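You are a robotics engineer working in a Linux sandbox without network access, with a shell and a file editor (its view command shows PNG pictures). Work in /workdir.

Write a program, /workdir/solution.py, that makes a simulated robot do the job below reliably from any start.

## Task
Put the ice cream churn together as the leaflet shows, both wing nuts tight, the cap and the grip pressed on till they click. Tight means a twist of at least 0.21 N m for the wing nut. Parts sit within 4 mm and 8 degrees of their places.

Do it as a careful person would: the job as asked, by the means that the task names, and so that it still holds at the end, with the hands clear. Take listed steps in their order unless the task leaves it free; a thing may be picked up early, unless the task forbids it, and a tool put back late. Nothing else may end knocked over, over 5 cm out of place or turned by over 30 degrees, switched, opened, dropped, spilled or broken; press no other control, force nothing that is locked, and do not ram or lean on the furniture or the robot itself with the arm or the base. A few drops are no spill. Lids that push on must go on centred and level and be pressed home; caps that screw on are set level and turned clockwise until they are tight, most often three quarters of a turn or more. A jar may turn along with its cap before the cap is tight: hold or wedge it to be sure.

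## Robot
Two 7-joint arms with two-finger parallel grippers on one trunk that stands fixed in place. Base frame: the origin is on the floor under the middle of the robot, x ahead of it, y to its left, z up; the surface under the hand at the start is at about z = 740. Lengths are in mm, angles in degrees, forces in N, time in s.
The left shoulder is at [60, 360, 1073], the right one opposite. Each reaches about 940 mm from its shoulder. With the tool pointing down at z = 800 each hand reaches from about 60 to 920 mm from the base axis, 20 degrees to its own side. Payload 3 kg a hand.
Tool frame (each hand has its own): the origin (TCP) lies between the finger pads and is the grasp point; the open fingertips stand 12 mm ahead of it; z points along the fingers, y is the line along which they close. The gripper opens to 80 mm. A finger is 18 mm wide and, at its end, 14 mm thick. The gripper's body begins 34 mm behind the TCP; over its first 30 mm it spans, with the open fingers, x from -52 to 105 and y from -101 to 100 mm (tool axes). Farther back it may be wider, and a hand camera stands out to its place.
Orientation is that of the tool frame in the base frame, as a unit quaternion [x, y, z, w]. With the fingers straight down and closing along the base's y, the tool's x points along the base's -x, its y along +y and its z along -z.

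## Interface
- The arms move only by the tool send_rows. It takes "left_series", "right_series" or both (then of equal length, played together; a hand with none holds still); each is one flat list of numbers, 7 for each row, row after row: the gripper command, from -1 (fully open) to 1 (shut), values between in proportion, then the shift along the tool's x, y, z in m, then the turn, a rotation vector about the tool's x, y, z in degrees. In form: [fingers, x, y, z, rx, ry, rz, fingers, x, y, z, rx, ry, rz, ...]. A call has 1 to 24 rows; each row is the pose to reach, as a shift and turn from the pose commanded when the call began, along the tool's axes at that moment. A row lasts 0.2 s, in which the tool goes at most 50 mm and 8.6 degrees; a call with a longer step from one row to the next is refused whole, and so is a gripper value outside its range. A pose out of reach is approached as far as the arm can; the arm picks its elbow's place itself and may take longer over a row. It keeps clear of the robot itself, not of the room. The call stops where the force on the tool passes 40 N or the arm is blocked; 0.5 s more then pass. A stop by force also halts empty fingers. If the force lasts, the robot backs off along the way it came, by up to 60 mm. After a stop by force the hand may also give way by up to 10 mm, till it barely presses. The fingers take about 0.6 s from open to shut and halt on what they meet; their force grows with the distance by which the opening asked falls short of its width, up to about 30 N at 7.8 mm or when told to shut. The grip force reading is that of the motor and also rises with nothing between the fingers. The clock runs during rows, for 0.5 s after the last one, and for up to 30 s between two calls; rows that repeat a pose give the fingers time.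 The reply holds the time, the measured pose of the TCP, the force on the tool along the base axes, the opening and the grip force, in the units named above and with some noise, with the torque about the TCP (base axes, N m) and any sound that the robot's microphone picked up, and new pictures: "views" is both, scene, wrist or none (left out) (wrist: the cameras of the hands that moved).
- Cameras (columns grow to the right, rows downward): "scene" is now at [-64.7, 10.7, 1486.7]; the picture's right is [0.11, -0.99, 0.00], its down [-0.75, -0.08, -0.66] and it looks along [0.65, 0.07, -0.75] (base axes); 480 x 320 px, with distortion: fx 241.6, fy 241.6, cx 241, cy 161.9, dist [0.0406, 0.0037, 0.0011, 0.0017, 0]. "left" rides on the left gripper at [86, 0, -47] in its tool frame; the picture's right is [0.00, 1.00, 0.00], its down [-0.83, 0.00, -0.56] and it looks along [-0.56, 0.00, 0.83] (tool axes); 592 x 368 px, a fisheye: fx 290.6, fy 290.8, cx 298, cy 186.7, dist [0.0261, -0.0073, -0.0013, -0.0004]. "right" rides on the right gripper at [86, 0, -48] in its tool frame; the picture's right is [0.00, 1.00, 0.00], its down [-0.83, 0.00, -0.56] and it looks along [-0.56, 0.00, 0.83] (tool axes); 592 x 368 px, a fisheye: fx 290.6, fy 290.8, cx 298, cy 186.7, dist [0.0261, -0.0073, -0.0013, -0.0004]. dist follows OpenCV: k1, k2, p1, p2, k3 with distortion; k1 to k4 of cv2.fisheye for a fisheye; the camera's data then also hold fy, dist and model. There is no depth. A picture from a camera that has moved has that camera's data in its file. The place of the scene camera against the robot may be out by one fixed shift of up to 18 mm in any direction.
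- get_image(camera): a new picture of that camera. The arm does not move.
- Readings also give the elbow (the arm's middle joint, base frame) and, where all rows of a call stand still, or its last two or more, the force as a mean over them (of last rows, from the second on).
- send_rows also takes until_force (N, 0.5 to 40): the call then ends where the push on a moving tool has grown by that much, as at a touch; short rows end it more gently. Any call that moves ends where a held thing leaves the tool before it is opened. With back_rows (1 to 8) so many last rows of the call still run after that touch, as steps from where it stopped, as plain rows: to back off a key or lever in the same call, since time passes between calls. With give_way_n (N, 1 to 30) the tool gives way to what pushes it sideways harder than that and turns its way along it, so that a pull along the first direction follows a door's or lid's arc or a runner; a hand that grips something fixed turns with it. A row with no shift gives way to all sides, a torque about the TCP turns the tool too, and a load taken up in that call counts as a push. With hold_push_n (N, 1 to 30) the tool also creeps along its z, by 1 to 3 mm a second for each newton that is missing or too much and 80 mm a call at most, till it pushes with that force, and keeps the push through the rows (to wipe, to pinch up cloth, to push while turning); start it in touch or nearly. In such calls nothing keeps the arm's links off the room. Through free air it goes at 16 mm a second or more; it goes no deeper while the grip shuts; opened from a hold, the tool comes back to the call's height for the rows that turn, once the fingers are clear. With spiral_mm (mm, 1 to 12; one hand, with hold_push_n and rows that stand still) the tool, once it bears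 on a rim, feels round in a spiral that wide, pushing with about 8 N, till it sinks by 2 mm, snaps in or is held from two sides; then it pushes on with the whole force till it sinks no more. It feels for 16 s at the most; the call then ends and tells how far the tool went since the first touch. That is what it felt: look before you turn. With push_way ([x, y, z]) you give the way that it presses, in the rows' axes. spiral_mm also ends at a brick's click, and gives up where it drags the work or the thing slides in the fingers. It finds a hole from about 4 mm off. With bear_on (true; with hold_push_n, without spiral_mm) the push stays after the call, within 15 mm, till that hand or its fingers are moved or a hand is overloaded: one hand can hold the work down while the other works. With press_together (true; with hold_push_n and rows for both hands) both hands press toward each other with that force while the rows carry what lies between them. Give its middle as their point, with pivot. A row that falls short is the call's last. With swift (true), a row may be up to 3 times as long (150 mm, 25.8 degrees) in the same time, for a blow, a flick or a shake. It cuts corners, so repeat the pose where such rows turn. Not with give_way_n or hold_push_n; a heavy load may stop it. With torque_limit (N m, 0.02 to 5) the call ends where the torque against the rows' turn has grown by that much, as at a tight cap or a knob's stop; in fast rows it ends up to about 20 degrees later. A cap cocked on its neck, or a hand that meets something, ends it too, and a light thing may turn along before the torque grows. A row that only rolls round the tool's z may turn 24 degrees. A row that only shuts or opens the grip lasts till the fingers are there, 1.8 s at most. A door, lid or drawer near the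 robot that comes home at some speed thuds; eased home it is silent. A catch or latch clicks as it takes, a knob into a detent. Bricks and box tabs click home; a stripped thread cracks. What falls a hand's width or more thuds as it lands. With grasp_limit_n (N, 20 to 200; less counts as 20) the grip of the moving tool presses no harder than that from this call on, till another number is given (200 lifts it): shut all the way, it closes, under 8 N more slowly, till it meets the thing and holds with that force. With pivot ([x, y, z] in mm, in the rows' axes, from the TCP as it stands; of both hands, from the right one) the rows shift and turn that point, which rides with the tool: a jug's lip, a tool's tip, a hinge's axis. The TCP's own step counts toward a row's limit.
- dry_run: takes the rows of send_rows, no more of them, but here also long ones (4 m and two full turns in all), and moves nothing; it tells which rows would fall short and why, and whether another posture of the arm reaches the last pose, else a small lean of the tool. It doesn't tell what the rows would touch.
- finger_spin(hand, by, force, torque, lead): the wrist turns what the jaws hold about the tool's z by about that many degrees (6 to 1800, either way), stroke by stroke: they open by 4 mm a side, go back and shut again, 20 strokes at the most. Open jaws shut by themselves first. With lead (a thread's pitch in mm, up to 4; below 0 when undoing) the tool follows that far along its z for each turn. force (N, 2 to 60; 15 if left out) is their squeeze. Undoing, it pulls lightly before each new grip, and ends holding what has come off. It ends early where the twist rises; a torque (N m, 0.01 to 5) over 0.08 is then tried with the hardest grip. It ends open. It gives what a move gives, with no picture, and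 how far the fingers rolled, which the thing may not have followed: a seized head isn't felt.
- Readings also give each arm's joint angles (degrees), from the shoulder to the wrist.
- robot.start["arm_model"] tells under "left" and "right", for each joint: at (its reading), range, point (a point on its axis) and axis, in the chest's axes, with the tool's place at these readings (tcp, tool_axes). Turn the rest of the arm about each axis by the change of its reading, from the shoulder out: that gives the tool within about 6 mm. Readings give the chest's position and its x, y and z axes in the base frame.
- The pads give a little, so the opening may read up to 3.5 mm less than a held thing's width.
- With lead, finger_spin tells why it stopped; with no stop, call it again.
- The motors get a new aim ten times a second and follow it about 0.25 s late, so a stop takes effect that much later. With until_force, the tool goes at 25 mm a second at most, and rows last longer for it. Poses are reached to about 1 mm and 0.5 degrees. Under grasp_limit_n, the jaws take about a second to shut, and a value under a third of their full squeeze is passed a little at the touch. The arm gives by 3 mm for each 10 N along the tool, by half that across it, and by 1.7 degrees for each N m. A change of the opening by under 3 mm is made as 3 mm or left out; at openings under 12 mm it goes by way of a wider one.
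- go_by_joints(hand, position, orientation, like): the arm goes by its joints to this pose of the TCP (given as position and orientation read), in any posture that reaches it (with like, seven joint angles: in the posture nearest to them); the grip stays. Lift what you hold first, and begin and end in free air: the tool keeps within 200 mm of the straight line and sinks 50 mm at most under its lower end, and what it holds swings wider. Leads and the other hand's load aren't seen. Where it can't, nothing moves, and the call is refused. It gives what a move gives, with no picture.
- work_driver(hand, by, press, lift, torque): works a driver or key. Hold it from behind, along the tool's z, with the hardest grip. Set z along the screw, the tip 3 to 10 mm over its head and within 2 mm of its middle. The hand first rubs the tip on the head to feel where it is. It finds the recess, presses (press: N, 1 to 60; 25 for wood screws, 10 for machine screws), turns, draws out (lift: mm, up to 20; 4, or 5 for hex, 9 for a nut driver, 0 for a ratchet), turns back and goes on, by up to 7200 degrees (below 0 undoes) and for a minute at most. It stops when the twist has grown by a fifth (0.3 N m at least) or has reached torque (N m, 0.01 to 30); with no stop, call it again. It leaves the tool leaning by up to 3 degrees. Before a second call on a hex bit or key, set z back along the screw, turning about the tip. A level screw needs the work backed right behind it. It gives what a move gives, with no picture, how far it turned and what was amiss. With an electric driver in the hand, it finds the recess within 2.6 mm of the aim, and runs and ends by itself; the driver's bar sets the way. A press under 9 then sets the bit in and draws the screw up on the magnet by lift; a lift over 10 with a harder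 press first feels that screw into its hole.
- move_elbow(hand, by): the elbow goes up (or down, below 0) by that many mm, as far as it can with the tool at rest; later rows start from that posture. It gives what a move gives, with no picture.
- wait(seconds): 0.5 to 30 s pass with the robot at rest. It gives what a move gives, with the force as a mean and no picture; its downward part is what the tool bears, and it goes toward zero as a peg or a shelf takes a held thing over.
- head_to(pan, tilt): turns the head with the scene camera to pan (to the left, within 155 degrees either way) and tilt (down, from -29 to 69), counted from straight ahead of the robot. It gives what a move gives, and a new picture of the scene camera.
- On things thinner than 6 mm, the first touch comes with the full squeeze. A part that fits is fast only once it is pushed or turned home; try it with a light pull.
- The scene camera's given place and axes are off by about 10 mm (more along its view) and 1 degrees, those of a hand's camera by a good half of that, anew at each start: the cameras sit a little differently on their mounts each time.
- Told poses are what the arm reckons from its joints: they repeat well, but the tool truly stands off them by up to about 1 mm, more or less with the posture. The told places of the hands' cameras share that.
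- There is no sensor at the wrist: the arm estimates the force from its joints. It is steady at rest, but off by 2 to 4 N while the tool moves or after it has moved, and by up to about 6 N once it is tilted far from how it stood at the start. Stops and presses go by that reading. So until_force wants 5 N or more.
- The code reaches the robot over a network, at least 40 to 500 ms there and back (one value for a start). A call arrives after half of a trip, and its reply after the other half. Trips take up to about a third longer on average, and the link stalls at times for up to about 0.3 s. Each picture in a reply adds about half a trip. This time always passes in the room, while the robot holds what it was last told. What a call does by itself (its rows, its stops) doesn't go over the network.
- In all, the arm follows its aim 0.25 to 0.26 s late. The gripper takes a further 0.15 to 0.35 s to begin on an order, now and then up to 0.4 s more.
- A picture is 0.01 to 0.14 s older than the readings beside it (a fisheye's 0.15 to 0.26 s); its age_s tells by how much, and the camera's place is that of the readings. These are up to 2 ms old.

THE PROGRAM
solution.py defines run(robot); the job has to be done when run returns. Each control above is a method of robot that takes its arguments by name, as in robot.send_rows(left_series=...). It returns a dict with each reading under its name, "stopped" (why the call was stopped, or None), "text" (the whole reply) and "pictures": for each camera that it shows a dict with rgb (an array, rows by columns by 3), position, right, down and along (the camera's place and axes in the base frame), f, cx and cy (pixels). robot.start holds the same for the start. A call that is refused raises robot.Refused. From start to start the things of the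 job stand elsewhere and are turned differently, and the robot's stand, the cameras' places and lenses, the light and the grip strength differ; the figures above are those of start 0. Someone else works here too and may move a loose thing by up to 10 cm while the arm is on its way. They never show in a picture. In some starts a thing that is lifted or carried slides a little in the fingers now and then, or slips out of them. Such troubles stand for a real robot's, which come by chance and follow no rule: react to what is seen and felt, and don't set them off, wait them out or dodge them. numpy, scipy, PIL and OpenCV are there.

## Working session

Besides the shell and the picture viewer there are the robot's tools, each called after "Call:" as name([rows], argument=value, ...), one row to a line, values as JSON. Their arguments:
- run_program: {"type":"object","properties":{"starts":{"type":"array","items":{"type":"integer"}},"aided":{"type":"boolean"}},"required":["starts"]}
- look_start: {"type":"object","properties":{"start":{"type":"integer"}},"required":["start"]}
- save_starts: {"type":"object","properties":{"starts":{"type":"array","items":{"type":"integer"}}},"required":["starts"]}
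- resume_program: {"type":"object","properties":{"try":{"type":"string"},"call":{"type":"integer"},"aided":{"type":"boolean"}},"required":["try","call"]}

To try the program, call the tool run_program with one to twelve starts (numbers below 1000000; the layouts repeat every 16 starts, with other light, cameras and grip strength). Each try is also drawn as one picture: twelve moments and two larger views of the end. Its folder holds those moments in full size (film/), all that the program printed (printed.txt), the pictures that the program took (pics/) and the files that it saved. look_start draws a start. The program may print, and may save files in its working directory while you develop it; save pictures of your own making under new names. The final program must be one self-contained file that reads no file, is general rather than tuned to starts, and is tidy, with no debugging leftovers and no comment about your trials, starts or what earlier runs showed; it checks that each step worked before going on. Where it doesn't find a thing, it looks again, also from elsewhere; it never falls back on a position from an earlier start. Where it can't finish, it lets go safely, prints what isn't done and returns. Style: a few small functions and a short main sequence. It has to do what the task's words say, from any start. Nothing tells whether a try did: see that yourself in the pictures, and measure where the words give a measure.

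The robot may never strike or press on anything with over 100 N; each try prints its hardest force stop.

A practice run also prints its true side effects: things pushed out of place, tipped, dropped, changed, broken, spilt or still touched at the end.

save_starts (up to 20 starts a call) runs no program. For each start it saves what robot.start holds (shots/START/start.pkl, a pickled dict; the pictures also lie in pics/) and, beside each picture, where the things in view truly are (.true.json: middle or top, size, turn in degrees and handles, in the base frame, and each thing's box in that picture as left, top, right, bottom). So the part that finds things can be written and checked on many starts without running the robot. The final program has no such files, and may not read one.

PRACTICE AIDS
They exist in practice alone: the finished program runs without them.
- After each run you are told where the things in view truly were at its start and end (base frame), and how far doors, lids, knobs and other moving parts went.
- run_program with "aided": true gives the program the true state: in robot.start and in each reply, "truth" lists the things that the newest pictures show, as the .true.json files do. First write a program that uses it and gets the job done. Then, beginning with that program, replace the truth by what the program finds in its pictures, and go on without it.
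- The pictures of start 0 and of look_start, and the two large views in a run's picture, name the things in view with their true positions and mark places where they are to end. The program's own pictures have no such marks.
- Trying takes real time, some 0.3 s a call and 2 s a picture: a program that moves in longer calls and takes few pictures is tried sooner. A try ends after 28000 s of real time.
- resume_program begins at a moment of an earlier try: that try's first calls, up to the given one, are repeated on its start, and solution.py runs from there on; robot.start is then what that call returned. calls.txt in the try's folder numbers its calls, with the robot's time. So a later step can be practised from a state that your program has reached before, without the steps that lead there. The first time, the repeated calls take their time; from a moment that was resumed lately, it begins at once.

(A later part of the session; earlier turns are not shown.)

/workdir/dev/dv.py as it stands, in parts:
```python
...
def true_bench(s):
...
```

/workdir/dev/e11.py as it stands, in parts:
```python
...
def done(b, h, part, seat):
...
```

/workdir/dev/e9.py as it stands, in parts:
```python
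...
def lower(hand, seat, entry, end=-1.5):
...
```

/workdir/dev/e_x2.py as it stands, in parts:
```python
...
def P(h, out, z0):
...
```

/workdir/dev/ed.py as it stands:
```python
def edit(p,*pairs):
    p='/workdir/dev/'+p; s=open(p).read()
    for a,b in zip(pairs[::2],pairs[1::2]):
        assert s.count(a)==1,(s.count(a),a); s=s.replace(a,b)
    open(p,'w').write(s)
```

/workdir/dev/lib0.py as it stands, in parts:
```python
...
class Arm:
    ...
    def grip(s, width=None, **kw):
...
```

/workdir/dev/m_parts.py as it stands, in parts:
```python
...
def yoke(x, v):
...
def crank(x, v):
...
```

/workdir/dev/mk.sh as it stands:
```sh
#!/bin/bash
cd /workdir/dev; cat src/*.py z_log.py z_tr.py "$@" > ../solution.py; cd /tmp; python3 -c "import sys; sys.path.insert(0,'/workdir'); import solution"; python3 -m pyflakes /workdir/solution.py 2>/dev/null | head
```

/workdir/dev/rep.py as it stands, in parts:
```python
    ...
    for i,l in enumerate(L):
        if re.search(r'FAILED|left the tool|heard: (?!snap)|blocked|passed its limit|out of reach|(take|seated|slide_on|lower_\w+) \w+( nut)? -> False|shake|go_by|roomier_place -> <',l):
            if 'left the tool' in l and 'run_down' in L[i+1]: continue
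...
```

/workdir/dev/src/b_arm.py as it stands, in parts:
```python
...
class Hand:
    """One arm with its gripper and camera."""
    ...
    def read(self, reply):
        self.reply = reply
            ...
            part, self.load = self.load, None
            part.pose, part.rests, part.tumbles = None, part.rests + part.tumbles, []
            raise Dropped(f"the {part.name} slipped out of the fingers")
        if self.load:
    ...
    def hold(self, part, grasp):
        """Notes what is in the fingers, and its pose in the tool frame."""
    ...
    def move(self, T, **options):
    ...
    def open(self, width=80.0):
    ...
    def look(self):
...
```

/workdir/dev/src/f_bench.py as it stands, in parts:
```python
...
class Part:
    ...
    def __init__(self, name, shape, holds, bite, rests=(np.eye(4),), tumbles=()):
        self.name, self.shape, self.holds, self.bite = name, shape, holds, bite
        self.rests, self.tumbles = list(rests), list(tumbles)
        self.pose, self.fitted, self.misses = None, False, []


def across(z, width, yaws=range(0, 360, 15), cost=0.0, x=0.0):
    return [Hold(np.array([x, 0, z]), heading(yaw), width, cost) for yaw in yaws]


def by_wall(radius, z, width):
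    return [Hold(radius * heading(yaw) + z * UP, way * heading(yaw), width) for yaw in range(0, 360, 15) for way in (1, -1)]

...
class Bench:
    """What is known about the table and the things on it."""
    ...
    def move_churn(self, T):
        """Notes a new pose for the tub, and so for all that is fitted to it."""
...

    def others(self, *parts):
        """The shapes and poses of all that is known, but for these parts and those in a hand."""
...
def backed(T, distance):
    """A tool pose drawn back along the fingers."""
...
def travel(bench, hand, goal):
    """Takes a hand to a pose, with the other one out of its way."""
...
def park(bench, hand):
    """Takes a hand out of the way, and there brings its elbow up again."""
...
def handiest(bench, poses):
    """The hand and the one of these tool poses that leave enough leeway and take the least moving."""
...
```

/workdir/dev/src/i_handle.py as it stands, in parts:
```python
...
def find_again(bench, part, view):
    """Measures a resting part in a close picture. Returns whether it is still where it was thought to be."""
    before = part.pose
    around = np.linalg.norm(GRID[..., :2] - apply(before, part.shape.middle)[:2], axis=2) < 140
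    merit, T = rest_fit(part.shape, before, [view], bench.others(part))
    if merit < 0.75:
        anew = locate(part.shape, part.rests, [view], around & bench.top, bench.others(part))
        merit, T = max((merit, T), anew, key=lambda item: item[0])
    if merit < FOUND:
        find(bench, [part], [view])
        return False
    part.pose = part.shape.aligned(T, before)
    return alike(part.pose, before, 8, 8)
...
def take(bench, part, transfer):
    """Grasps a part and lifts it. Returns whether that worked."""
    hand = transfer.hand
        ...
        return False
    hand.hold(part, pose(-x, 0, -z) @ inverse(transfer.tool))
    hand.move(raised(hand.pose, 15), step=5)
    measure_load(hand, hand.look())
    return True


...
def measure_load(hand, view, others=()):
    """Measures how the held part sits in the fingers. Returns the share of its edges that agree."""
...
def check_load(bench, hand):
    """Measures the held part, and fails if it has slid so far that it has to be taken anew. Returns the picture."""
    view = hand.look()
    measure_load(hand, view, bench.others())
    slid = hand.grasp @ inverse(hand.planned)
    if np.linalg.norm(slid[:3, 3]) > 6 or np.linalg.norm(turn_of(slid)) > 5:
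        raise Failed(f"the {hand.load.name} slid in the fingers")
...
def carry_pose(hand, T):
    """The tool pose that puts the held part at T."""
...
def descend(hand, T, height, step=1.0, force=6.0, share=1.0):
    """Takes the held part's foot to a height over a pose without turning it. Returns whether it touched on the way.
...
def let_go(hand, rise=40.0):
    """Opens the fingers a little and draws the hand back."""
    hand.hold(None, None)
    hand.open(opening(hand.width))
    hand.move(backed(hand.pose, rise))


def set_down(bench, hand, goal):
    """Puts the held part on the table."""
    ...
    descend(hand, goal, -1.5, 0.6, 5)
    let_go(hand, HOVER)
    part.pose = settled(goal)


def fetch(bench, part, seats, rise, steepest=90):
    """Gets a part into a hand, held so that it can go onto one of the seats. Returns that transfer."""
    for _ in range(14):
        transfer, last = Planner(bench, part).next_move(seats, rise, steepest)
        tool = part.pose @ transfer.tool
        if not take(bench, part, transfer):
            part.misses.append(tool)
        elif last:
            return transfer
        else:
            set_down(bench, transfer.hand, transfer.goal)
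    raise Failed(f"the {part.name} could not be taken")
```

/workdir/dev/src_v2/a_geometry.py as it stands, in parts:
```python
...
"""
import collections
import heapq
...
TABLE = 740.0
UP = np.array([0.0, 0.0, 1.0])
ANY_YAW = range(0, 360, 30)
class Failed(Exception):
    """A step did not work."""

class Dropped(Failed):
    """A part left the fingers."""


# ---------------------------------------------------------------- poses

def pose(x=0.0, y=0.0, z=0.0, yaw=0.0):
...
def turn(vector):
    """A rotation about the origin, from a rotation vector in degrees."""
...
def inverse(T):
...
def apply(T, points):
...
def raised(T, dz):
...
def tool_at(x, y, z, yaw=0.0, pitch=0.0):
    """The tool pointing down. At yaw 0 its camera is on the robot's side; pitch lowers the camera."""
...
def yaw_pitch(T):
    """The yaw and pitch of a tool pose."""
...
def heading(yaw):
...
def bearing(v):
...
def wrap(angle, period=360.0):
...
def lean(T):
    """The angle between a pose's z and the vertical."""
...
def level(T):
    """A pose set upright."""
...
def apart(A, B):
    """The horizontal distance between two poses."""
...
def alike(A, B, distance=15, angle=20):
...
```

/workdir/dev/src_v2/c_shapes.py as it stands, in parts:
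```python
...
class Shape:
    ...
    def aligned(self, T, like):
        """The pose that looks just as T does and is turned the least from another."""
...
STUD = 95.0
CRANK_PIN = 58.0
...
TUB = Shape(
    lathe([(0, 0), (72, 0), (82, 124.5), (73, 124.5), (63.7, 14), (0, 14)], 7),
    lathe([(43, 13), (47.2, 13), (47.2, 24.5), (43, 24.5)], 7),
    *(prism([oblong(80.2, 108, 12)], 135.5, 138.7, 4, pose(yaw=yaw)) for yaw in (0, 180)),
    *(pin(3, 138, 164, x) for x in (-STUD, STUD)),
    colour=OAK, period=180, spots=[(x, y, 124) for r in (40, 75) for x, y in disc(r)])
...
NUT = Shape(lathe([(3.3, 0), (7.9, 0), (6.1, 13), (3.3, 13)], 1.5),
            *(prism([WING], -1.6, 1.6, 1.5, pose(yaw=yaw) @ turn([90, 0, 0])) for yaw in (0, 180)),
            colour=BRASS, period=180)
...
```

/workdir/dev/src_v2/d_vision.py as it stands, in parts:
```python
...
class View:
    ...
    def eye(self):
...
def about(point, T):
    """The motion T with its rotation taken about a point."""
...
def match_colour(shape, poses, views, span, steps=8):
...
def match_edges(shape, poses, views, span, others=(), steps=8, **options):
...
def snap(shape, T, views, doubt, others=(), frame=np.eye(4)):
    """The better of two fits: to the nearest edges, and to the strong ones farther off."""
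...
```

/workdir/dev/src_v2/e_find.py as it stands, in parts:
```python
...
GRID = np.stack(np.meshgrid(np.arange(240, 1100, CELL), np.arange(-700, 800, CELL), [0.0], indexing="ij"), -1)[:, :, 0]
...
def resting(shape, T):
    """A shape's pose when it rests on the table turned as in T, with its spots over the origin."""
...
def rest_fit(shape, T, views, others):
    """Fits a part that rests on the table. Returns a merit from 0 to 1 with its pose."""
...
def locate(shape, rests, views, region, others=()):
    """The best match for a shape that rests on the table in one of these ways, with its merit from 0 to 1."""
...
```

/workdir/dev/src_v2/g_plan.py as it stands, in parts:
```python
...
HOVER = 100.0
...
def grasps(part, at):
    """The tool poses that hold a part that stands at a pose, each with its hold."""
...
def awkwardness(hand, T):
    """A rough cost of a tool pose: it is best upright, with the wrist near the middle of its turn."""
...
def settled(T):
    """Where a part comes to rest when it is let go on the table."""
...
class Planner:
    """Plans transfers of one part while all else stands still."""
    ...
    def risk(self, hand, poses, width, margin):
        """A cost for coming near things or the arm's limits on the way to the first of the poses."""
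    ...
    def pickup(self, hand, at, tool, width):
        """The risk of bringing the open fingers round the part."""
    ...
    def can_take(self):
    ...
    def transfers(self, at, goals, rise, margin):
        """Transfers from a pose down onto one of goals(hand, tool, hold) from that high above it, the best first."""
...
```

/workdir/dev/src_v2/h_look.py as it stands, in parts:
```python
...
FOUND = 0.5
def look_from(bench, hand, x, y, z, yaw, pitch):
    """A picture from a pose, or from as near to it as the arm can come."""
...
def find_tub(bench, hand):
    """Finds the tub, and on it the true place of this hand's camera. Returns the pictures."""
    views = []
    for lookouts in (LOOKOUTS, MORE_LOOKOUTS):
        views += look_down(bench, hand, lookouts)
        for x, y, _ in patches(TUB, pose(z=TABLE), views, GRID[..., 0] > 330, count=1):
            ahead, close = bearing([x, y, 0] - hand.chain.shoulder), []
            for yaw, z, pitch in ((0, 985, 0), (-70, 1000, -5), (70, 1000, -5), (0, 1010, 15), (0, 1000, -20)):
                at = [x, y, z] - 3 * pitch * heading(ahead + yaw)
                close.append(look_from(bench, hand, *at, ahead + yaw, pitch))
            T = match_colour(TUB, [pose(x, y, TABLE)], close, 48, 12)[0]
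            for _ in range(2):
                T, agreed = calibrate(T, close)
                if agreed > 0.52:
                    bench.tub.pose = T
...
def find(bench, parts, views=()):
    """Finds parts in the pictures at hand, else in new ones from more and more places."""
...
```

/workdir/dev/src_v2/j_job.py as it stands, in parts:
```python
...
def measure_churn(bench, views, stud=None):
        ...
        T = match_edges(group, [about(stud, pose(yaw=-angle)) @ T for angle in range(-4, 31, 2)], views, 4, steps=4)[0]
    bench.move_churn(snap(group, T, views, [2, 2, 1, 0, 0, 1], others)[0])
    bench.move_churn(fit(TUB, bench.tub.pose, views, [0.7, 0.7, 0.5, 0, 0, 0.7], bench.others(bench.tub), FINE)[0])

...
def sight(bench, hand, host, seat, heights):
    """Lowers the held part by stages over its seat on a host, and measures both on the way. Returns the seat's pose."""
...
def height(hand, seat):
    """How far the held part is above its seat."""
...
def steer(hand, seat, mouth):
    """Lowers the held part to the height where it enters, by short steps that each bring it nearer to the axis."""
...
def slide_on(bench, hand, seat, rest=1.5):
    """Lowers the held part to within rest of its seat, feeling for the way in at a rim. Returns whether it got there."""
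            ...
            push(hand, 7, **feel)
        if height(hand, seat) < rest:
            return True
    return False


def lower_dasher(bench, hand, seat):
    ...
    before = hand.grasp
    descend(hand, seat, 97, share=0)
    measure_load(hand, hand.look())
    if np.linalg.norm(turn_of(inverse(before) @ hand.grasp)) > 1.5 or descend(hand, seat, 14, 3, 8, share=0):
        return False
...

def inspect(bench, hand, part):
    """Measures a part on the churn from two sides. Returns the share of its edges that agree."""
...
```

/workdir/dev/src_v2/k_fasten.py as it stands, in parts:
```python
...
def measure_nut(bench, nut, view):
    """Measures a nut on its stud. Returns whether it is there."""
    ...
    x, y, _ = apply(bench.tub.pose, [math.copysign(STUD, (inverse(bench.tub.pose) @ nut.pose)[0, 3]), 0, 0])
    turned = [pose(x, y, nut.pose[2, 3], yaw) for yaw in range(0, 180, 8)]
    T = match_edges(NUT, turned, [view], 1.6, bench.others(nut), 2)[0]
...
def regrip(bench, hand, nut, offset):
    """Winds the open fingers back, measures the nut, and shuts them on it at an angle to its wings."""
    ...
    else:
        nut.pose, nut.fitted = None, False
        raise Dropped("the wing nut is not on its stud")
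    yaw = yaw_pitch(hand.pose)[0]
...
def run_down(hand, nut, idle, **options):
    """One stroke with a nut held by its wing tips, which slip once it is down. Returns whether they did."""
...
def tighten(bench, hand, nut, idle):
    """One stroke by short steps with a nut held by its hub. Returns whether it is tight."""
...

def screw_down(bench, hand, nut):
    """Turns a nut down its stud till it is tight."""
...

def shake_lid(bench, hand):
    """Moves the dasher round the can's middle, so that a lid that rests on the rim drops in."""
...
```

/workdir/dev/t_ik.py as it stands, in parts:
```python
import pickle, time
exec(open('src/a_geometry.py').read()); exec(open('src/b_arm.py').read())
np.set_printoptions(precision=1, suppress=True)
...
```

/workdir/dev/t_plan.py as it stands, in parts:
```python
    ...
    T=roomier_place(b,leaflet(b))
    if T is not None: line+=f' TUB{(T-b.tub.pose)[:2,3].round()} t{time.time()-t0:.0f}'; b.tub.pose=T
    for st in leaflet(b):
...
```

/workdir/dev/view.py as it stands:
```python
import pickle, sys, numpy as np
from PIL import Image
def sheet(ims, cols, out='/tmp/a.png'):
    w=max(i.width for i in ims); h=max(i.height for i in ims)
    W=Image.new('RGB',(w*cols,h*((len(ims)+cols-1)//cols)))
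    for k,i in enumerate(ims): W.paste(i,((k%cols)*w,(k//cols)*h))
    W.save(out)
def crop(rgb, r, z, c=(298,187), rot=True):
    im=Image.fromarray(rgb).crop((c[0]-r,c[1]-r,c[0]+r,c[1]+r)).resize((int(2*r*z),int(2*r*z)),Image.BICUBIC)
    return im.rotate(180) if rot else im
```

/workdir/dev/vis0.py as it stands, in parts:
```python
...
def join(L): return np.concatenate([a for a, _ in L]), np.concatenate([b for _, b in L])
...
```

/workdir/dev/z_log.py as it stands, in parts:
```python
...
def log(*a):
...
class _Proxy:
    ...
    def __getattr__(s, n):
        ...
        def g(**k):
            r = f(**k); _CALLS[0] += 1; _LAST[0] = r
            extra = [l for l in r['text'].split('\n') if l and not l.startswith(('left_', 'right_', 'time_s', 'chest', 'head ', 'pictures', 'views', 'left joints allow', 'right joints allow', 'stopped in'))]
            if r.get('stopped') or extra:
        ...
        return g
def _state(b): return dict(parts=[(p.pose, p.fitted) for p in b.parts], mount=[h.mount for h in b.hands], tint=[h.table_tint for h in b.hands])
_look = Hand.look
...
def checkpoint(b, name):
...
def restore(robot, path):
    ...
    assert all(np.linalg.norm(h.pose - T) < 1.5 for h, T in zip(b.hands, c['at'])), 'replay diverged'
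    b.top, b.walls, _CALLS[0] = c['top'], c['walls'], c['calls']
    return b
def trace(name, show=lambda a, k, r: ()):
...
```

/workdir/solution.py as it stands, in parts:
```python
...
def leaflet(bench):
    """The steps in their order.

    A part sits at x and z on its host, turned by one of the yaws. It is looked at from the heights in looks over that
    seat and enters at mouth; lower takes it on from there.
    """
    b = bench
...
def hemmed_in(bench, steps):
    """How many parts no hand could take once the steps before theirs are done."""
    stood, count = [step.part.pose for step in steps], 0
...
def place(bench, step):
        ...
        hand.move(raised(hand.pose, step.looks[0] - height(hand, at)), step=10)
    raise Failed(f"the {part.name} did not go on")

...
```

```bash
cd /workdir/dev; python3 - <<'EOF'
from ed import edit
edit('src/i_handle.py',
'''    before = part.pose
    around = np.linalg.norm(GRID[..., :2] - apply(before, part.shape.middle)[:2], axis=2) < 140
    merit, T = rest_fit(part.shape, before, [view], bench.others(part))
    if merit < 0.75:
        anew = locate(part.shape, part.rests, [view], around & bench.top, bench.others(part))
        merit, T = max((merit, T), anew, key=lambda item: item[0])
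    if merit < FOUND:
        find(bench, [part], [view])
        return False
''','''    before, others = part.pose, bench.others(part)
    if apply(before, part.shape.points)[:, 2].min() > TABLE + 10:
        T, agreed = snap(part.shape, before, [view], [2, 2, 2, 2, 2, 4], others)
        merit = 1.5 * agreed
    else:
        merit, T = rest_fit(part.shape, before, [view], others)
    if merit < 0.75 or part.fell:
        around = np.linalg.norm(GRID[..., :2] - apply(before, part.shape.middle)[:2], axis=2) < 140
        merit, T = max((merit, T), locate(part.shape, part.ways(), [view], around & bench.top, others), key=lambda item: item[0] + 0.04 * (item[1] is T))
    if merit < FOUND:
        find(bench, [part], [view])
        return False
''',
'''    """Grasps a part and lifts it. Returns whether that worked."""''','''    """Grasps a part. Returns whether that worked."""''',
'''    hand.hold(part, pose(-x, 0, -z) @ inverse(transfer.tool))
    hand.move(raised(hand.pose, 15), step=5)
    measure_load(hand, hand.look())
    return True
''','''    hand.planned = pose(-x, 0, -z) @ inverse(transfer.tool)
    hand.hold(part, hand.planned)
    return True
''',
'''    """Opens the fingers a little and draws the hand back."""''','''    """Opens the fingers a little and raises the hand."""''',
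'''    hand.move(backed(hand.pose, rise))


def set_down''','''    hand.move(raised(hand.pose, rise))


def set_down''',
'''    let_go(hand, HOVER)
    part.pose = settled(goal)
''','''    part.pose = settled(goal)
    let_go(hand)


def put_aside(bench, hand):
    """Puts the held part on the handiest free spot, however it sits in the fingers."""
    part, planner = hand.load, Planner(bench, hand.load)
    rest = min(part.ways() + [np.eye(4)], key=lambda T: abs(lean(T) - lean(part.pose)))
    goal = resting(part.shape, part.pose if lean(rest) > 30 else level(part.pose))

    def cost(T):
        poses = [raised(carry_pose(hand, T), dz) for dz in (0, 20, 50)]
        return min(planner.risk(hand, poses, hand.width, 4.0), 1000) + awkwardness(hand, poses[0]) + apart(T, part.pose) / 10
    set_down(bench, hand, min((pose(*spot[:2], 0, yaw) @ goal for spot in planner.spots[hand] for yaw in ANY_YAW), key=cost))
''',
'''    rest = min(part.ways() + [np.eye(4)], key=lambda T: abs(lean(T) - lean(part.pose)))
    goal = resting(part.shape, part.pose if lean(rest) > 30 else level(part.pose))
''','''    goal = resting(part.shape, part.pose if lean(part.pose) > 30 else level(part.pose))
''',
'''            part.misses.append(tool)
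        elif last:
            return transfer
        else:
            set_down(bench, transfer.hand, transfer.goal)
''','''            part.misses.append(tool)
            continue
        transfer.hand.move(raised(transfer.hand.pose, 15), step=5)
        measure_load(transfer.hand, transfer.hand.look())
        if last:
            return transfer
        set_down(bench, transfer.hand, transfer.goal)
''')
edit('src/f_bench.py','''        self.rests, self.tumbles = list(rests), list(tumbles)
        self.pose, self.fitted, self.misses = None, False, []
''','''        self.rests, self.tumbles = list(rests), list(tumbles)
        self.pose, self.fitted, self.fell, self.misses = None, False, False, []

    def ways(self):
        """The ways in which the part may now lie on the table."""
        return self.rests + self.tumbles * self.fell

    def lose(self):
        self.pose, self.fitted, self.fell = None, False, True
''','''    def others(self''','''    def clicks(self):
        """How many snap fits were heard to take, less those heard to spring off."""
        return sum(hand.clicks for hand in self.hands)

    def others(self''')
edit('src/b_arm.py','''            part.pose, part.rests, part.tumbles = None, part.rests + part.tumbles, []
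            raise Dropped(''','''            part.lose()
            raise Failed(''')
edit('src/a_geometry.py','''

class Dropped(Failed):
    """A part left the fingers."""
''','')
edit('src/h_look.py','locate(part.shape, part.rests,','locate(part.shape, part.ways(),')

edit('src/j_job.py','''    bench.move_churn(snap(group, T, views, [2, 2, 1, 0, 0, 1], others)[0])
''','''    best = snap(group, T, views, [2, 2, 1, 0, 0, 1], others)
    if best[1] < 0.42:
        starts = [T, match_colour(TUB, [T], views, 120, 20)[0]]
        turned = match_edges(group, [start @ pose(yaw=yaw) for start in starts for yaw in range(-60, 61, 4)], views[-1:], 24)
        best = max([best] + [snap(group, T, views, [3, 3, 1, 0, 0, 3], others) for T in turned[:4]], key=lambda item: item[1])
    if best[1] < 0.33:
        raise Failed("the churn is not where it was")
    bench.move_churn(best[0])
''',
'''    views = []
    for above in heights:
        T = carry_pose(hand, host.pose @ seat @ pose(z=above))
        if views:
            hand.move(T, until_force=10)
        else:
            travel(bench, hand, T)
        views.append(hand.look())
        measure_load(hand, views[-1])
        measure_churn(bench, views)
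''','''    views = []
    for above in heights:
        T = carry_pose(hand, host.pose @ seat @ pose(z=above))
        if not views:
            travel(bench, hand, T)
        elif apart(hand.pose, T) > 8:
            travel(bench, hand, T)
        else:
            hand.move(T, until_force=10)
        views.append(check_load(bench, hand))
        measure_churn(bench, views)
''','''        if not views:
            travel(bench, hand, T)
        elif apart(hand.pose, T) > 8:
''','''        if not views or apart(hand.pose, T) > 8:
''',
'''        if height(hand, seat) < rest:
            return True
''','''        if height(hand, seat) < rest:
            check_load(bench, hand)
            return True
''',
'''    descend(hand, seat, 97, share=0)
    measure_load(hand, hand.look())
''','''    descend(hand, seat, 97, share=0)
    check_load(bench, hand)
''',
'''    view = hand.look()
    measure_load(hand, view)
    measure_churn(bench, [view])
''','''    view = check_load(bench, hand)
    measure_churn(bench, [view])
''',
'''def inspect(''','''def lower_crank(bench, hand, seat):
    """Slides the crank onto the square, and turns it, with the dasher, till it lies along the yoke."""
    if not slide_on(bench, hand, seat):
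        return False
    motion = about(seat[:3, 3], pose(yaw=wrap(bearing(bench.tub.pose[:3, 0]) - bearing(hand.load.pose[:3, 0]))))
    hand.move(motion @ hand.pose, angle=2)
    bench.dasher.pose = motion @ bench.dasher.pose
    return True


def set_on_bead(bench, hand, seat):
    """Lowers the cap or the grip till it stands on the bead that it has to be pressed over."""
    return slide_on(bench, hand, seat, 4.5)


def inspect(''')

s=open('src/k_fasten.py').read()
a=s.index('def screw_down'); b=s.index('def shake_lid')
s=s[:a]+'''def screw_down(bench, nut):
    """Turns a nut down its stud till it is tight."""
    hand, T = handiest(bench, [tool_at(*apply(nut.pose, 20 * UP), yaw) for yaw in ANY_YAW])
    if np.linalg.norm((hand.pose - T)[:3, 3]) > 8:
        hand.fingers = 1 - 46 / 40
        travel(bench, hand, T)
    idle, down = [0.0], False
    for _ in range(24):
        regrip(bench, hand, nut, -20 if down else 90)
        gap = nut.pose[2, 3] - bench.yoke.pose[2, 3] - 12
        if not down:
            down = run_down(hand, nut, idle, **({"hold_push_n": 5} if gap > 4.5 else {})) and gap < 2
        elif tighten(bench, hand, nut, idle):
            hand.open(46)
            measure_nut(bench, nut, hand.look())
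            hand.move(raised(hand.pose, 40))
            return
    raise Failed("the wing nut did not get tight")


def touch(bench, poses, width):
    """Lowers the fingertips till they meet what lies under the handiest of these poses. Returns the hand."""
    hand, T = handiest(bench, poses)
    hand.fingers = 1 - width / 40
    travel(bench, hand, raised(T, 20))
    hand.move(raised(T, -4), step=1.5, until_force=6)
    return hand


def press_cap(bench, cap, clicks=1):
    """Presses on the cap with the shut fingertips, harder and harder, till that many clicks hold."""
    hand = touch(bench, [tool_at(*apply(cap.pose, 29 * UP), yaw) for yaw in ANY_YAW], 0)
    for _ in range(18):
        if bench.clicks() < clicks and hand.force[2] < 38:
            hand.move(raised(hand.pose, -1.5), step=0.75)
    hand.move(raised(hand.pose, 30))
    if bench.clicks() < clicks:
        raise Failed("the cap did not click")


def press_grip(bench, grip):
    """Presses the grip on with one fingertip. The other holds the cap down, which the crank would lever off."""
    out = level(bench.crank.pose)[:3, 0]
    pivot, axis = apply(bench.cap.pose, 17 * UP) - 3 * out, np.cross(out, UP)
    hand = touch(bench, [pose(*pivot) @ turn(11.5 * axis) @ tool_at(0, 0, 0, bearing(out) - 90 * side) @ pose(0, 37.5 * side, -12)
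                         for side in (1, -1)], 47)
    for _ in range(26):
        if bench.clicks() < 2 and hand.force[2] < 33:
            hand.move(pose(*-2 * UP - 0.2 * out) @ hand.pose, step=1)
        elif bench.clicks() < 2 and hand.force[2] < 39:
            hand.move(about(pivot, turn(-0.8 * axis)) @ hand.pose, angle=0.4)
    hand.move(raised(hand.pose, 30))
    if bench.clicks() < 2:
        press_cap(bench, bench.cap, bench.clicks() + 1)
    if bench.clicks() < 2:
        raise Failed(f"the {grip.name} did not click")


'''+s[b:]
open('src/k_fasten.py','w').write(s)
edit('src/k_fasten.py','''        nut.pose, nut.fitted = None, False
        raise Dropped(''','''        nut.lose()
        raise Failed(''',
'''    turned = [pose(x, y, nut.pose[2, 3], yaw) for yaw in range(0, 180, 8)]''','''    turned = [pose(x, y, nut.pose[2, 3] + dz, yaw) for yaw in range(0, 180, 8) for dz in (-2, 0, 2)]''')
EOF
cat > src/l_main.py <<'EOF'
# ---------------------------------------------------------------- the job

Step = collections.namedtuple("Step", "part host x z yaws looks mouth lower fasten", defaults=[None])


def leaflet(bench):
    """The steps in their order.

    A part sits at x and z on its host, turned by one of the yaws. It is looked at from the heights in looks over that
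    seat and enters at mouth; lower takes it on from there, and fasten makes it fast.
    """
    b = bench
    return [Step(b.can, b.tub, 0, 14, ANY_YAW, (170, 90, 22), 12, slide_on),
            Step(b.dasher, b.can, 0, 4, range(0, 360, 90), (166, 136, 112), 102, lower_dasher),
            Step(b.lid, b.dasher, 0, 95, ANY_YAW, (135, 105, 80), 67, lower_lid),
            Step(b.yoke, b.tub, 0, 139.7, (0, 180), (100, 60, 35), 25, slide_on),
            Step(b.nuts[0], b.tub, STUD, 151.7, ANY_YAW, (70, 40, 22), 13.5, start_nut, screw_down),
            Step(b.nuts[1], b.tub, -STUD, 151.7, ANY_YAW, (70, 40, 22), 13.5, start_nut, screw_down),
            Step(b.bush, b.dasher, 0, 121.7, ANY_YAW, (105, 75, 52), 40, slide_on),
            Step(b.crank, b.dasher, 0, 141.7, (0,), (85, 55, 32), 19, lower_crank),
            Step(b.cap, b.dasher, 0, 159.7, ANY_YAW, (70, 40, 19), 9, set_on_bead, press_cap),
            Step(b.grip, b.crank, CRANK_PIN, 8, ANY_YAW, (95, 65, 41), 31, set_on_bead, press_grip)]


def seat_of(step):
    return step.host.pose @ pose(step.x, 0, step.z)


def hemmed_in(bench, steps):
    """How many parts no hand could take once the steps before theirs are done."""
    stood, count = [step.part.pose for step in steps], 0
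    for step in steps:
        count += not Planner(bench, step.part).can_take()
        step.part.pose = seat_of(step)
    for step, T in zip(steps, stood):
        step.part.pose = T
    return count


def roomier_place(bench, steps):
    """The shortest drag of the tub, by the wall in front, after which it keeps the hands from fewer parts, or None."""
    tub, home, count, planner = bench.tub, bench.tub.pose, hemmed_in(bench, steps), Planner(bench, bench.tub)
    shifts = [distance * heading(way) for distance in (40, 80, 120, 170) for way in ANY_YAW if count]
    for shift in sorted(shifts, key=lambda shift: np.linalg.norm(shift) + 0.5 * apart(home @ pose(*shift), pose(560))):
        T = home @ pose(*shift)
        swept = np.concatenate([apply(home @ pose(*share * shift), TUB.bulk[::5]) for share in (0.35, 0.7, 1)])
        if 460 < T[0, 3] < 720 and abs(T[1, 3]) < 330 and cdist(swept, planner.points).min() > 20:
            tub.pose = T
            better, tub.pose = hemmed_in(bench, steps) < count, home
            drag = better and next(planner.transfers(
                home, lambda hand, tool, hold: iter([T] * bool(abs(wrap(bearing(hold.point) - bearing(shift))) < 16)), 40, 4.0), None)
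            if drag:
                return drag
    return None


def make_room(bench, steps):
    """Draws the empty tub aside if it would keep the hands from a part."""
    for _ in range(4):
        drag = roomier_place(bench, steps)
        if drag is None:
            return
        if take(bench, bench.tub, drag):
            drag.hand.move(pose(*(drag.goal - bench.tub.pose)[:2, 3]) @ drag.hand.pose, step=5)
            let_go(drag.hand, HOVER)
            measure_churn(bench, [drag.hand.look()])


def seated(bench, hand, step):
    """Looks whether a part sits in its place, and notes what it sees."""
    part = step.part
    part.fitted = True
    if not (measure_nut(bench, part, hand.look()) if part.shape is NUT else inspect(bench, hand, part) > 0.35):
        part.lose()
    elif part.shape is not NUT:
        part.pose, seat = part.shape.aligned(part.pose, bench.tub.pose), seat_of(step)
        off, askew = inverse(seat) @ part.pose, abs(bearing((inverse(bench.tub.pose) @ part.pose)[:3, 0]))
        part.fitted = (np.linalg.norm(off[:2, 3]) < 3.5 and -3.5 < off[2, 3] < (4.5 if step.fasten else 2.5)
                       and lean(off) < (7 if step.fasten else 4) and (askew < 6 or part is not bench.crank))
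        if part.fitted and part is not bench.crank:
            part.pose = seat if part is bench.yoke else pose(*part.pose[:2, 3], seat[2, 3], bearing(part.pose[:3, 0]))
    return part.fitted


def place(bench, step):
    """Fetches a part, lowers it onto its seat and lets go. Returns whether it then sits there."""
    part, host = step.part, step.host
    seats = [level(seat_of(step) @ pose(0, 0, 10 * (part is bench.lid), yaw)) for yaw in step.yaws]
    transfer = fetch(bench, part, seats, step.looks[0], 5 if part.shape is NUT else 90)
    hand, seat = transfer.hand, pose(step.x, 0, step.z, bearing(transfer.goal[:3, 0]) - bearing(host.pose[:3, 0]))
    for _ in range(3):
        at = sight(bench, hand, host, seat, step.looks)
        steer(hand, at, step.mouth)
        if step.lower(bench, hand, at):
            break
        hand.move(raised(hand.pose, step.looks[0] - height(hand, at)), step=10)
    else:
        raise Failed(f"the {part.name} did not go on")
    part.fitted = True
    let_go(hand, 0 if part.shape is NUT else 60)
    if part.shape is NUT:
        return True
    part.pose = host.pose @ seat
    if not seated(bench, hand, step) and part is bench.lid and part.pose is not None:
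        shake_lid(bench, hand)
        seated(bench, hand, step)
    return part.fitted


def look_for(bench, step):
    """Finds a part that has fallen: on its seat, or else on the table."""
    x, y, z = seat_of(step)[:3, 3]
    hand = min(bench.hands, key=lambda hand: abs(hand.chain.shoulder[1] - y))
    hand.fingers = -1.0
    look_from(bench, hand, x, y, max(z + 110, 975), bearing([x, y, 0] - hand.chain.shoulder), 0)
    step.part.pose = raised(seat_of(step), 9 * (step.part.shape is NUT))
    if not seated(bench, hand, step):
        stood = step.part.pose
        try:
            find(bench, [step.part])
        except Failed:
            step.part.pose = stood
            raise


def free_hands(bench):
    for hand in bench.hands:
        if hand.load:
            put_aside(bench, hand)


def install(bench, step):
    """Puts a part in its place and makes it fast. After a mishap it takes stock and tries again."""
    trouble = Failed(f"the {step.part.name} does not sit in its place")
    for _ in range(8):
        try:
            free_hands(bench)
            if step.part.pose is None:
                look_for(bench, step)
            if step.part.fitted or place(bench, step):
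                return step.fasten and step.fasten(bench, step.part)
        except Failed as mishap:
            trouble = mishap
    raise trouble


def withdraw(bench):
    """Puts down what the hands hold, and takes them clear."""
    for hand in bench.hands:
        with contextlib.suppress(Failed):
            free_hands(bench)
        with contextlib.suppress(Failed):
            let_go(hand, 0)
            park(bench, hand)


def run(robot):
    bench = Bench(robot)
    steps = leaflet(bench)
    try:
        survey(bench)
        make_room(bench, steps)
        while steps:
            install(bench, steps[0])
            steps.pop(0)
    except Failed as trouble:
        print(f"Stopped: {trouble}. Not done:", ", ".join(step.part.name for step in steps))
    withdraw(bench)
EOF
sed -i 's/^import collections$/import collections\nimport contextlib/' src/a_geometry.py
cat > z_tr.py <<'EOF'
def _off(a, k, r): return ('off %.2f %.2f %.1f' % tuple((a[0].load.pose - a[1])[:3, 3]), a[0].force) if a[0].load else ()
trace('sight', lambda a, k, r: ('tub', a[0].tub.pose)); trace('steer', _off); trace('slide_on', lambda a, k, r: _off(a[1:], k, r)); trace('lower_dasher'); trace('lower_lid', lambda a, k, r: _off(a[1:], k, r))
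trace('inspect', lambda a, k, r: (a[2].pose, 'tub', a[0].tub.pose, *([a[0].dasher.pose] if a[0].dasher.fitted else []), *([a[0].crank.pose] if a[0].crank.fitted else []))); trace('seated'); trace('shake_lid')
trace('regrip', lambda a, k, r: (a[2].pose, 'w', a[1].width, 'tub', a[0].tub.pose)); trace('run_down', lambda a, k, r: (a[0].width,)); trace('tighten', lambda a, k, r: ('idle', np.mean(a[3]), np.std(a[3]), 'Mz', _TW[:], a[1].width, 'tub', a[0].tub.pose))
trace('place'); trace('put_aside'); trace('look_for', lambda a, k, r: (a[1].part.pose,)); trace('press_cap'); trace('press_grip'); trace('screw_down', lambda a, k, r: (a[1].pose,)); trace('make_room', lambda a, k, r: (a[0].tub.pose,)); trace('touch', lambda a, k, r: (r.pose,))
_TW = []; _spin = spin
def spin(h, c, a, step=22.5, **k):
    r = _spin(h, c, a, step, **k)
    if a == 4: _TW.append(int(round(100 * h.torque[2])))
    else: _TW.clear()
    return r
_send = Hand.send
def _send2(h, *a, **k):
    r = _send(h, *a, **k)
    if _sys._getframe(3).f_code.co_name.startswith('press_'): log('  press z %.1f' % h.pose[2, 3], h.force, np.hypot(*h.torque[:2]))
    return r
Hand.send = _send2
_install = install; _survey = survey
def install(b, step): _install(b, step); checkpoint(b, step.part.name.split()[-1] + str(b.parts.index(step.part)))
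def survey(b): _survey(b); checkpoint(b, 'survey')
_nm = Planner.next_move
def _nm2(self, *a):
    try: r = _nm(self, *a)
    except Failed as e: log('plan FAILED', e); raise
    log('plan', self.part, self.part.pose, r); return r
Planner.next_move = _nm2
_mc = measure_churn
def measure_churn(b, *a):
    T = b.tub.pose; _mc(b, *a)
    if not alike(T, b.tub.pose, 6, 6): log('churn MOVED', T, b.tub.pose)
EOF
python3 - <<'EOF'
import sys; sys.path.insert(0,'/workdir/dev')
from ed import edit
edit('t_plan.py',"if T is not None: line+=","if T is not None: T=T.goal; line+=")
edit('z_log.py',"'left joints allow', 'right joints allow', 'stopped in'","'left joints allow', 'right joints allow', 'stopped in', 'hardest press', 'stops so far'",
"def _state(b): return dict(","def _state(b): return dict(clicks=[h.clicks for h in b.hands], fell=[p.fell for p in b.parts], ",
"    b.top, b.walls, _CALLS[0]","    for h, n in zip(b.hands, c.get('clicks', [int(b.cap.fitted), 0])): h.clicks = n\n    b.top, b.walls, _CALLS[0]")
edit('rep.py',"|shake|go_by|roomier_place -> <","|shake|MOVED|leant|put_aside|look_for|roomier_place -> Tr")
EOF
./mk.sh; (./par.sh t_plan.py 0 1 2 3 4 5 6 7 8 9 10 11 12 13 14 15 > /tmp/plan.txt 2>&1 &) ; sleep 570; cat /tmp/o1 /tmp/o2
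```

```text
0: can[l0:19] dasher[l0:13] lid[l-10:77] yoke[l-10:59] nut[l-10>100:120][l30>20:140][l0:28] nut[r30>20:155][l0:5] bush[l-20:84] crank[r0:37] cap[r0:29] grip[l0>90:102][r-45>10:130][r0:1] t43
1: can[l0:16] dasher[l0:10] lid[r10:56] yoke[l0:27] nut[r0>100:42][r30>20:146][r0:16] nut[r-15>100:95][r30>20:138][l0:19] bush[r0:35] crank[r10:70] cap[r0:14] grip[r-15>90:78][l10>20:127][l0:1] t57
2: can[l0:20] dasher[l0:12] lid[r0:29] yoke[r0:120] nut[l0>100:51][l30>20:142][l0:25] nut[r0>100:60][r30>20:137][r0:21] bush[l0:34] crank[r0:22] cap[r-10:69] grip[r-45>9:137][r0:21] t42
3: can[l-15:92] dasher[l0:8] lid[l-15:50] yoke[l20:95] nut FAIL nut[r0>100:74][r30>20:144][l0:25] bush[l-10:73] crank[l0:19] cap[r30:128] grip[r20>9:142][l0:9] t136
4: can[l20:99] dasher[l0:5] lid[l-15:52] yoke[l0:72] nut[r0>100:14][r30>20:137][r0:19] nut[r-10>100:57][r30>20:141][r0:21] bush[l0:56] crank[l0:62] cap[r0:29] grip[r-15>90:181][r30>0:157][r0:18] t63
5: can[l0:18] dasher[l-10:53] lid[r0:28] yoke[r0:7] nut[l10>100:168][l30>20:142][l0:13] nut[r30>20:308][r0:12] bush[r10:73] crank[r0:50] cap[r0:6] grip[r10>20:197][r0:14] t37
6: can[l0:25] dasher[l0:34] lid[l-10:59] yoke[l0:10] nut[l-15>100:72][l30>19:142][l0:46] nut[r30>20:202][l0:31] bush[r0:23] crank[r0>0:126][r0:12] cap[l0:66] grip[r10>20:226][r0:1] t27
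7: can[l0:27] dasher[l0:16] lid[r0:18] yoke[l0:25] nut[r0>100:37][r30>20:134][l0:26] nut[r0>100:55][r30>20:129][l0:16] bush[l-20:84] crank[r0:54] cap[r0:5] grip[r0>90:158][l-45>10:143][l0:25] t49
8: can[l-10:34] dasher[r0:2] lid[l0:12] yoke[l0:39] nut[l30>20:163][l0:8] nut[l0>100:100][l30>20:147][l0:20] bush[r0:11] crank[l0:45] cap[r10:38] grip[l30>0:194][l0:9] t25
9: TUB[-33.  73.] t94 can[l0:17] dasher[l0:8] lid[l-15:67] yoke[l-10:55] nut[r0>100:28][r30>19:138][r0:30] nut[r-30>100:235][r30>20:165][l0:18] bush[l-30:184] crank[l0:32] cap[r0:29] grip[r-45>10:134][l0:10] t143
10: can[r0:11] dasher[l0:4] lid[r0:10] yoke[l0:39] nut[r30>20:144][r0:15] nut[l0>100:43][l30>20:136][l0:32] bush[l0:37] crank[l-10:74] cap[l20:104] grip[r0>90:87][r30>0:153][l0:10] t41
11: can[l-10:35] dasher[r0:3] lid[l-20:83] yoke[l0:34] nut[r30>20:145][r0:20] nut[l15>100:111][l30>20:142][l0:35] bush[r15:127] crank[r0:39] cap[r0:6] grip[r30>10:136][l0:6] t28
12: can[l0:3] dasher[l0:6] lid[r10:55] yoke[r0:4] nut[l-10>100:63][l30>20:139][l0:18] nut[r10>100:123][r30>20:136][l0:67] bush[r0:47] crank[l0:46] cap[r-10:53] grip[l10>20:153][l0:9] t33
13: can[l0:5] dasher[l0:4] lid[r0:35] yoke[r-15:77] nut[r30>20:180][l0:6] nut[r-10>100:72][r30>19:141][l0:9] bush[r-10:50] crank[r0:45] cap[r-10:43] grip[r20>10:149][r0:18] t22
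14: can[r0:22] dasher[l0:25] lid[l-15:57] yoke[r-10:52] nut[l0>100:25][l30>20:149][r0:18] nut[l0>100:11][l30>20:138][l0:23] bush[l-10:44] crank[l0:55] cap[r0:18] grip[r30>0:152][l0:19] t29
15: can[l0:20] dasher[l15:75] lid[l-15:62] yoke[l-10:63] nut[r0>100:44][r30>20:134][l0:16] nut[r30>20:159][l0:22] bush[l0:62] crank[r10:52] cap[l0:28] grip[r15>19:129][l0:0] t25
```

```bash
cd /workdir/dev; cat > t_x.py <<'EOF'
from dv import *
b=true_bench(3); home=b.tub.pose; nut=max(b.nuts,key=lambda n:n.pose[0,3]); pl=Planner(b,b.tub)
b.can.pose=b.dasher.pose=b.lid.pose=b.yoke.pose=None
for d in (0,40,80,120,170,220):
  row=[]
  for way in range(90,300,30) if d else [0]:
    T=pose(*d*heading(way))@home; b.tub.pose=T; P=Planner(b,nut); at=nut.pose
    r=min((P.pickup(h,at,inverse(at)@G,hold.width),h.side[0],round(yaw_pitch(G)[0]),round(yaw_pitch(G)[1])) for G,hold in grasps(nut,at) for h in b.hands)
    swept=np.concatenate([apply(pose(*s*d*heading(way))@home,TUB.bulk[::5]) for s in (.35,.7,1)])
    row.append('%d:%s%d/%d r%.0f c%.0f'%(way,*r[1:],min(r[0],999),cdist(swept,pl.points).min()))
  print(d,' | '.join(row))
EOF
python3 t_x.py
```

```text
0 0:l-170/-45 r999 c80
40 90:l-150/-45 r111 c74 | 120:l-150/-45 r111 c84 | 150:l-170/-45 r999 c73 | 180:l-170/-45 r999 c54 | 210:l-170/-45 r999 c42 | 240:l-170/-45 r999 c43 | 270:l-170/-45 r999 c56
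80 90:l-150/-45 r111 c43 | 120:l-150/-45 r111 c73 | 150:l-150/-45 r127 c73 | 180:l-170/-45 r999 c37 | 210:l-170/-45 r999 c5 | 240:l-170/-45 r999 c8 | 270:l-170/-45 r999 c42
120 90:l10/30 r37 c18 | 120:l10/30 r76 c35 | 150:l-150/-45 r111 c66 | 180:l-170/-45 r999 c30 | 210:l-170/-45 r999 c2 | 240:l-170/-45 r999 c2 | 270:l-170/-45 r999 c40
170 90:l10/30 r36 c6 | 120:l10/30 r36 c1 | 150:l-170/-30 r41 c44 | 180:l-170/-30 r67 c30 | 210:l-50/30 r68 c2 | 240:l110/-45 r108 c2 | 270:l-170/-45 r999 c40
220 90:l10/30 r36 c5 | 120:l10/30 r36 c1 | 150:l10/30 r36 c35 | 180:l10/30 r36 c37 | 210:l-50/30 r37 c1 | 240:l-50/30 r38 c2 | 270:l110/-45 r177 c43
```

```bash
cd /workdir/dev; cat > t_x.py <<'EOF'
from dv import *
b=true_bench(3); home=b.tub.pose; steps=leaflet(b)
for d,way in ((120,210),(170,240),(170,270),(220,240),(220,270)):
    b.tub.pose=home@pose(*d*heading(way)); stood=[st.part.pose for st in steps]; bad=[]
    for st in steps:
        P=Planner(b,st.part); at=st.part.pose
        r=min(P.pickup(h,at,inverse(at)@G,hold.width) for G,hold in grasps(st.part,at) for h in b.hands)
        if r>40: bad.append((st.part.name,round(min(r,999))))
        st.part.pose=seat_of(st)
    for st,T in zip(steps,stood): st.part.pose=T
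    print(d,way,b.tub.pose[:2,3].round(),bad)
EOF
python3 t_x.py
```

```text
120 210 [646. 310.] [('wing nut', 111)]
170 240 [561. 284.] [('wing nut', 101)]
170 270 [546. 197.] [('wing nut', 999), ('wing nut', 64)]
220 240 [516. 305.] []
220 270 [496. 193.] [('wing nut', 44)]
```

```bash
cd /workdir/dev; ls; ls src; wc -l src/*.py; cat mk.sh
```

```text
dv.py
e1.py
e10.py
e11.py
e12.py
e13.py
e14.py
e15.py
e16.py
e17.py
e18.py
e19.py
e2.py
e20.py
e3.py
e4.py
e5.py
e6.py
e7.py
e8.py
e9.py
e_base.py
e_p.py
e_tr.py
e_x.py
e_x2.py
ed.py
lib0.py
m_parts.py
m_tub.py
mk.sh
mounts.pkl
par.sh
rep.py
src
src_v1
src_v2
sv.py
t1.py
t_cal.py
t_cal2.py
t_can.py
t_d.py
t_find.py
t_ik.py
t_label.py
t_map.py
t_miss.py
t_nut.py
t_ov.py
t_par.py
t_plan.py
t_ref.py
t_ring.py
t_slide.py
t_x.py
view.py
vis0.py
z_log.py
z_tr.py
a_geometry.py
b_arm.py
c_shapes.py
d_vision.py
e_find.py
f_bench.py
g_plan.py
h_look.py
i_handle.py
j_job.py
k_fasten.py
l_main.py
  107 src/a_geometry.py
  158 src/b_arm.py
  192 src/c_shapes.py
  235 src/d_vision.py
  102 src/e_find.py
  197 src/f_bench.py
  180 src/g_plan.py
   80 src/h_look.py
  149 src/i_handle.py
  126 src/j_job.py
  150 src/k_fasten.py
  168 src/l_main.py
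 1844 total
#!/bin/bash
cd /workdir/dev; cat src/*.py z_log.py z_tr.py "$@" > ../solution.py; cd /tmp; python3 -c "import sys; sys.path.insert(0,'/workdir'); import solution"; python3 -m pyflakes /workdir/solution.py 2>/dev/null | head
```

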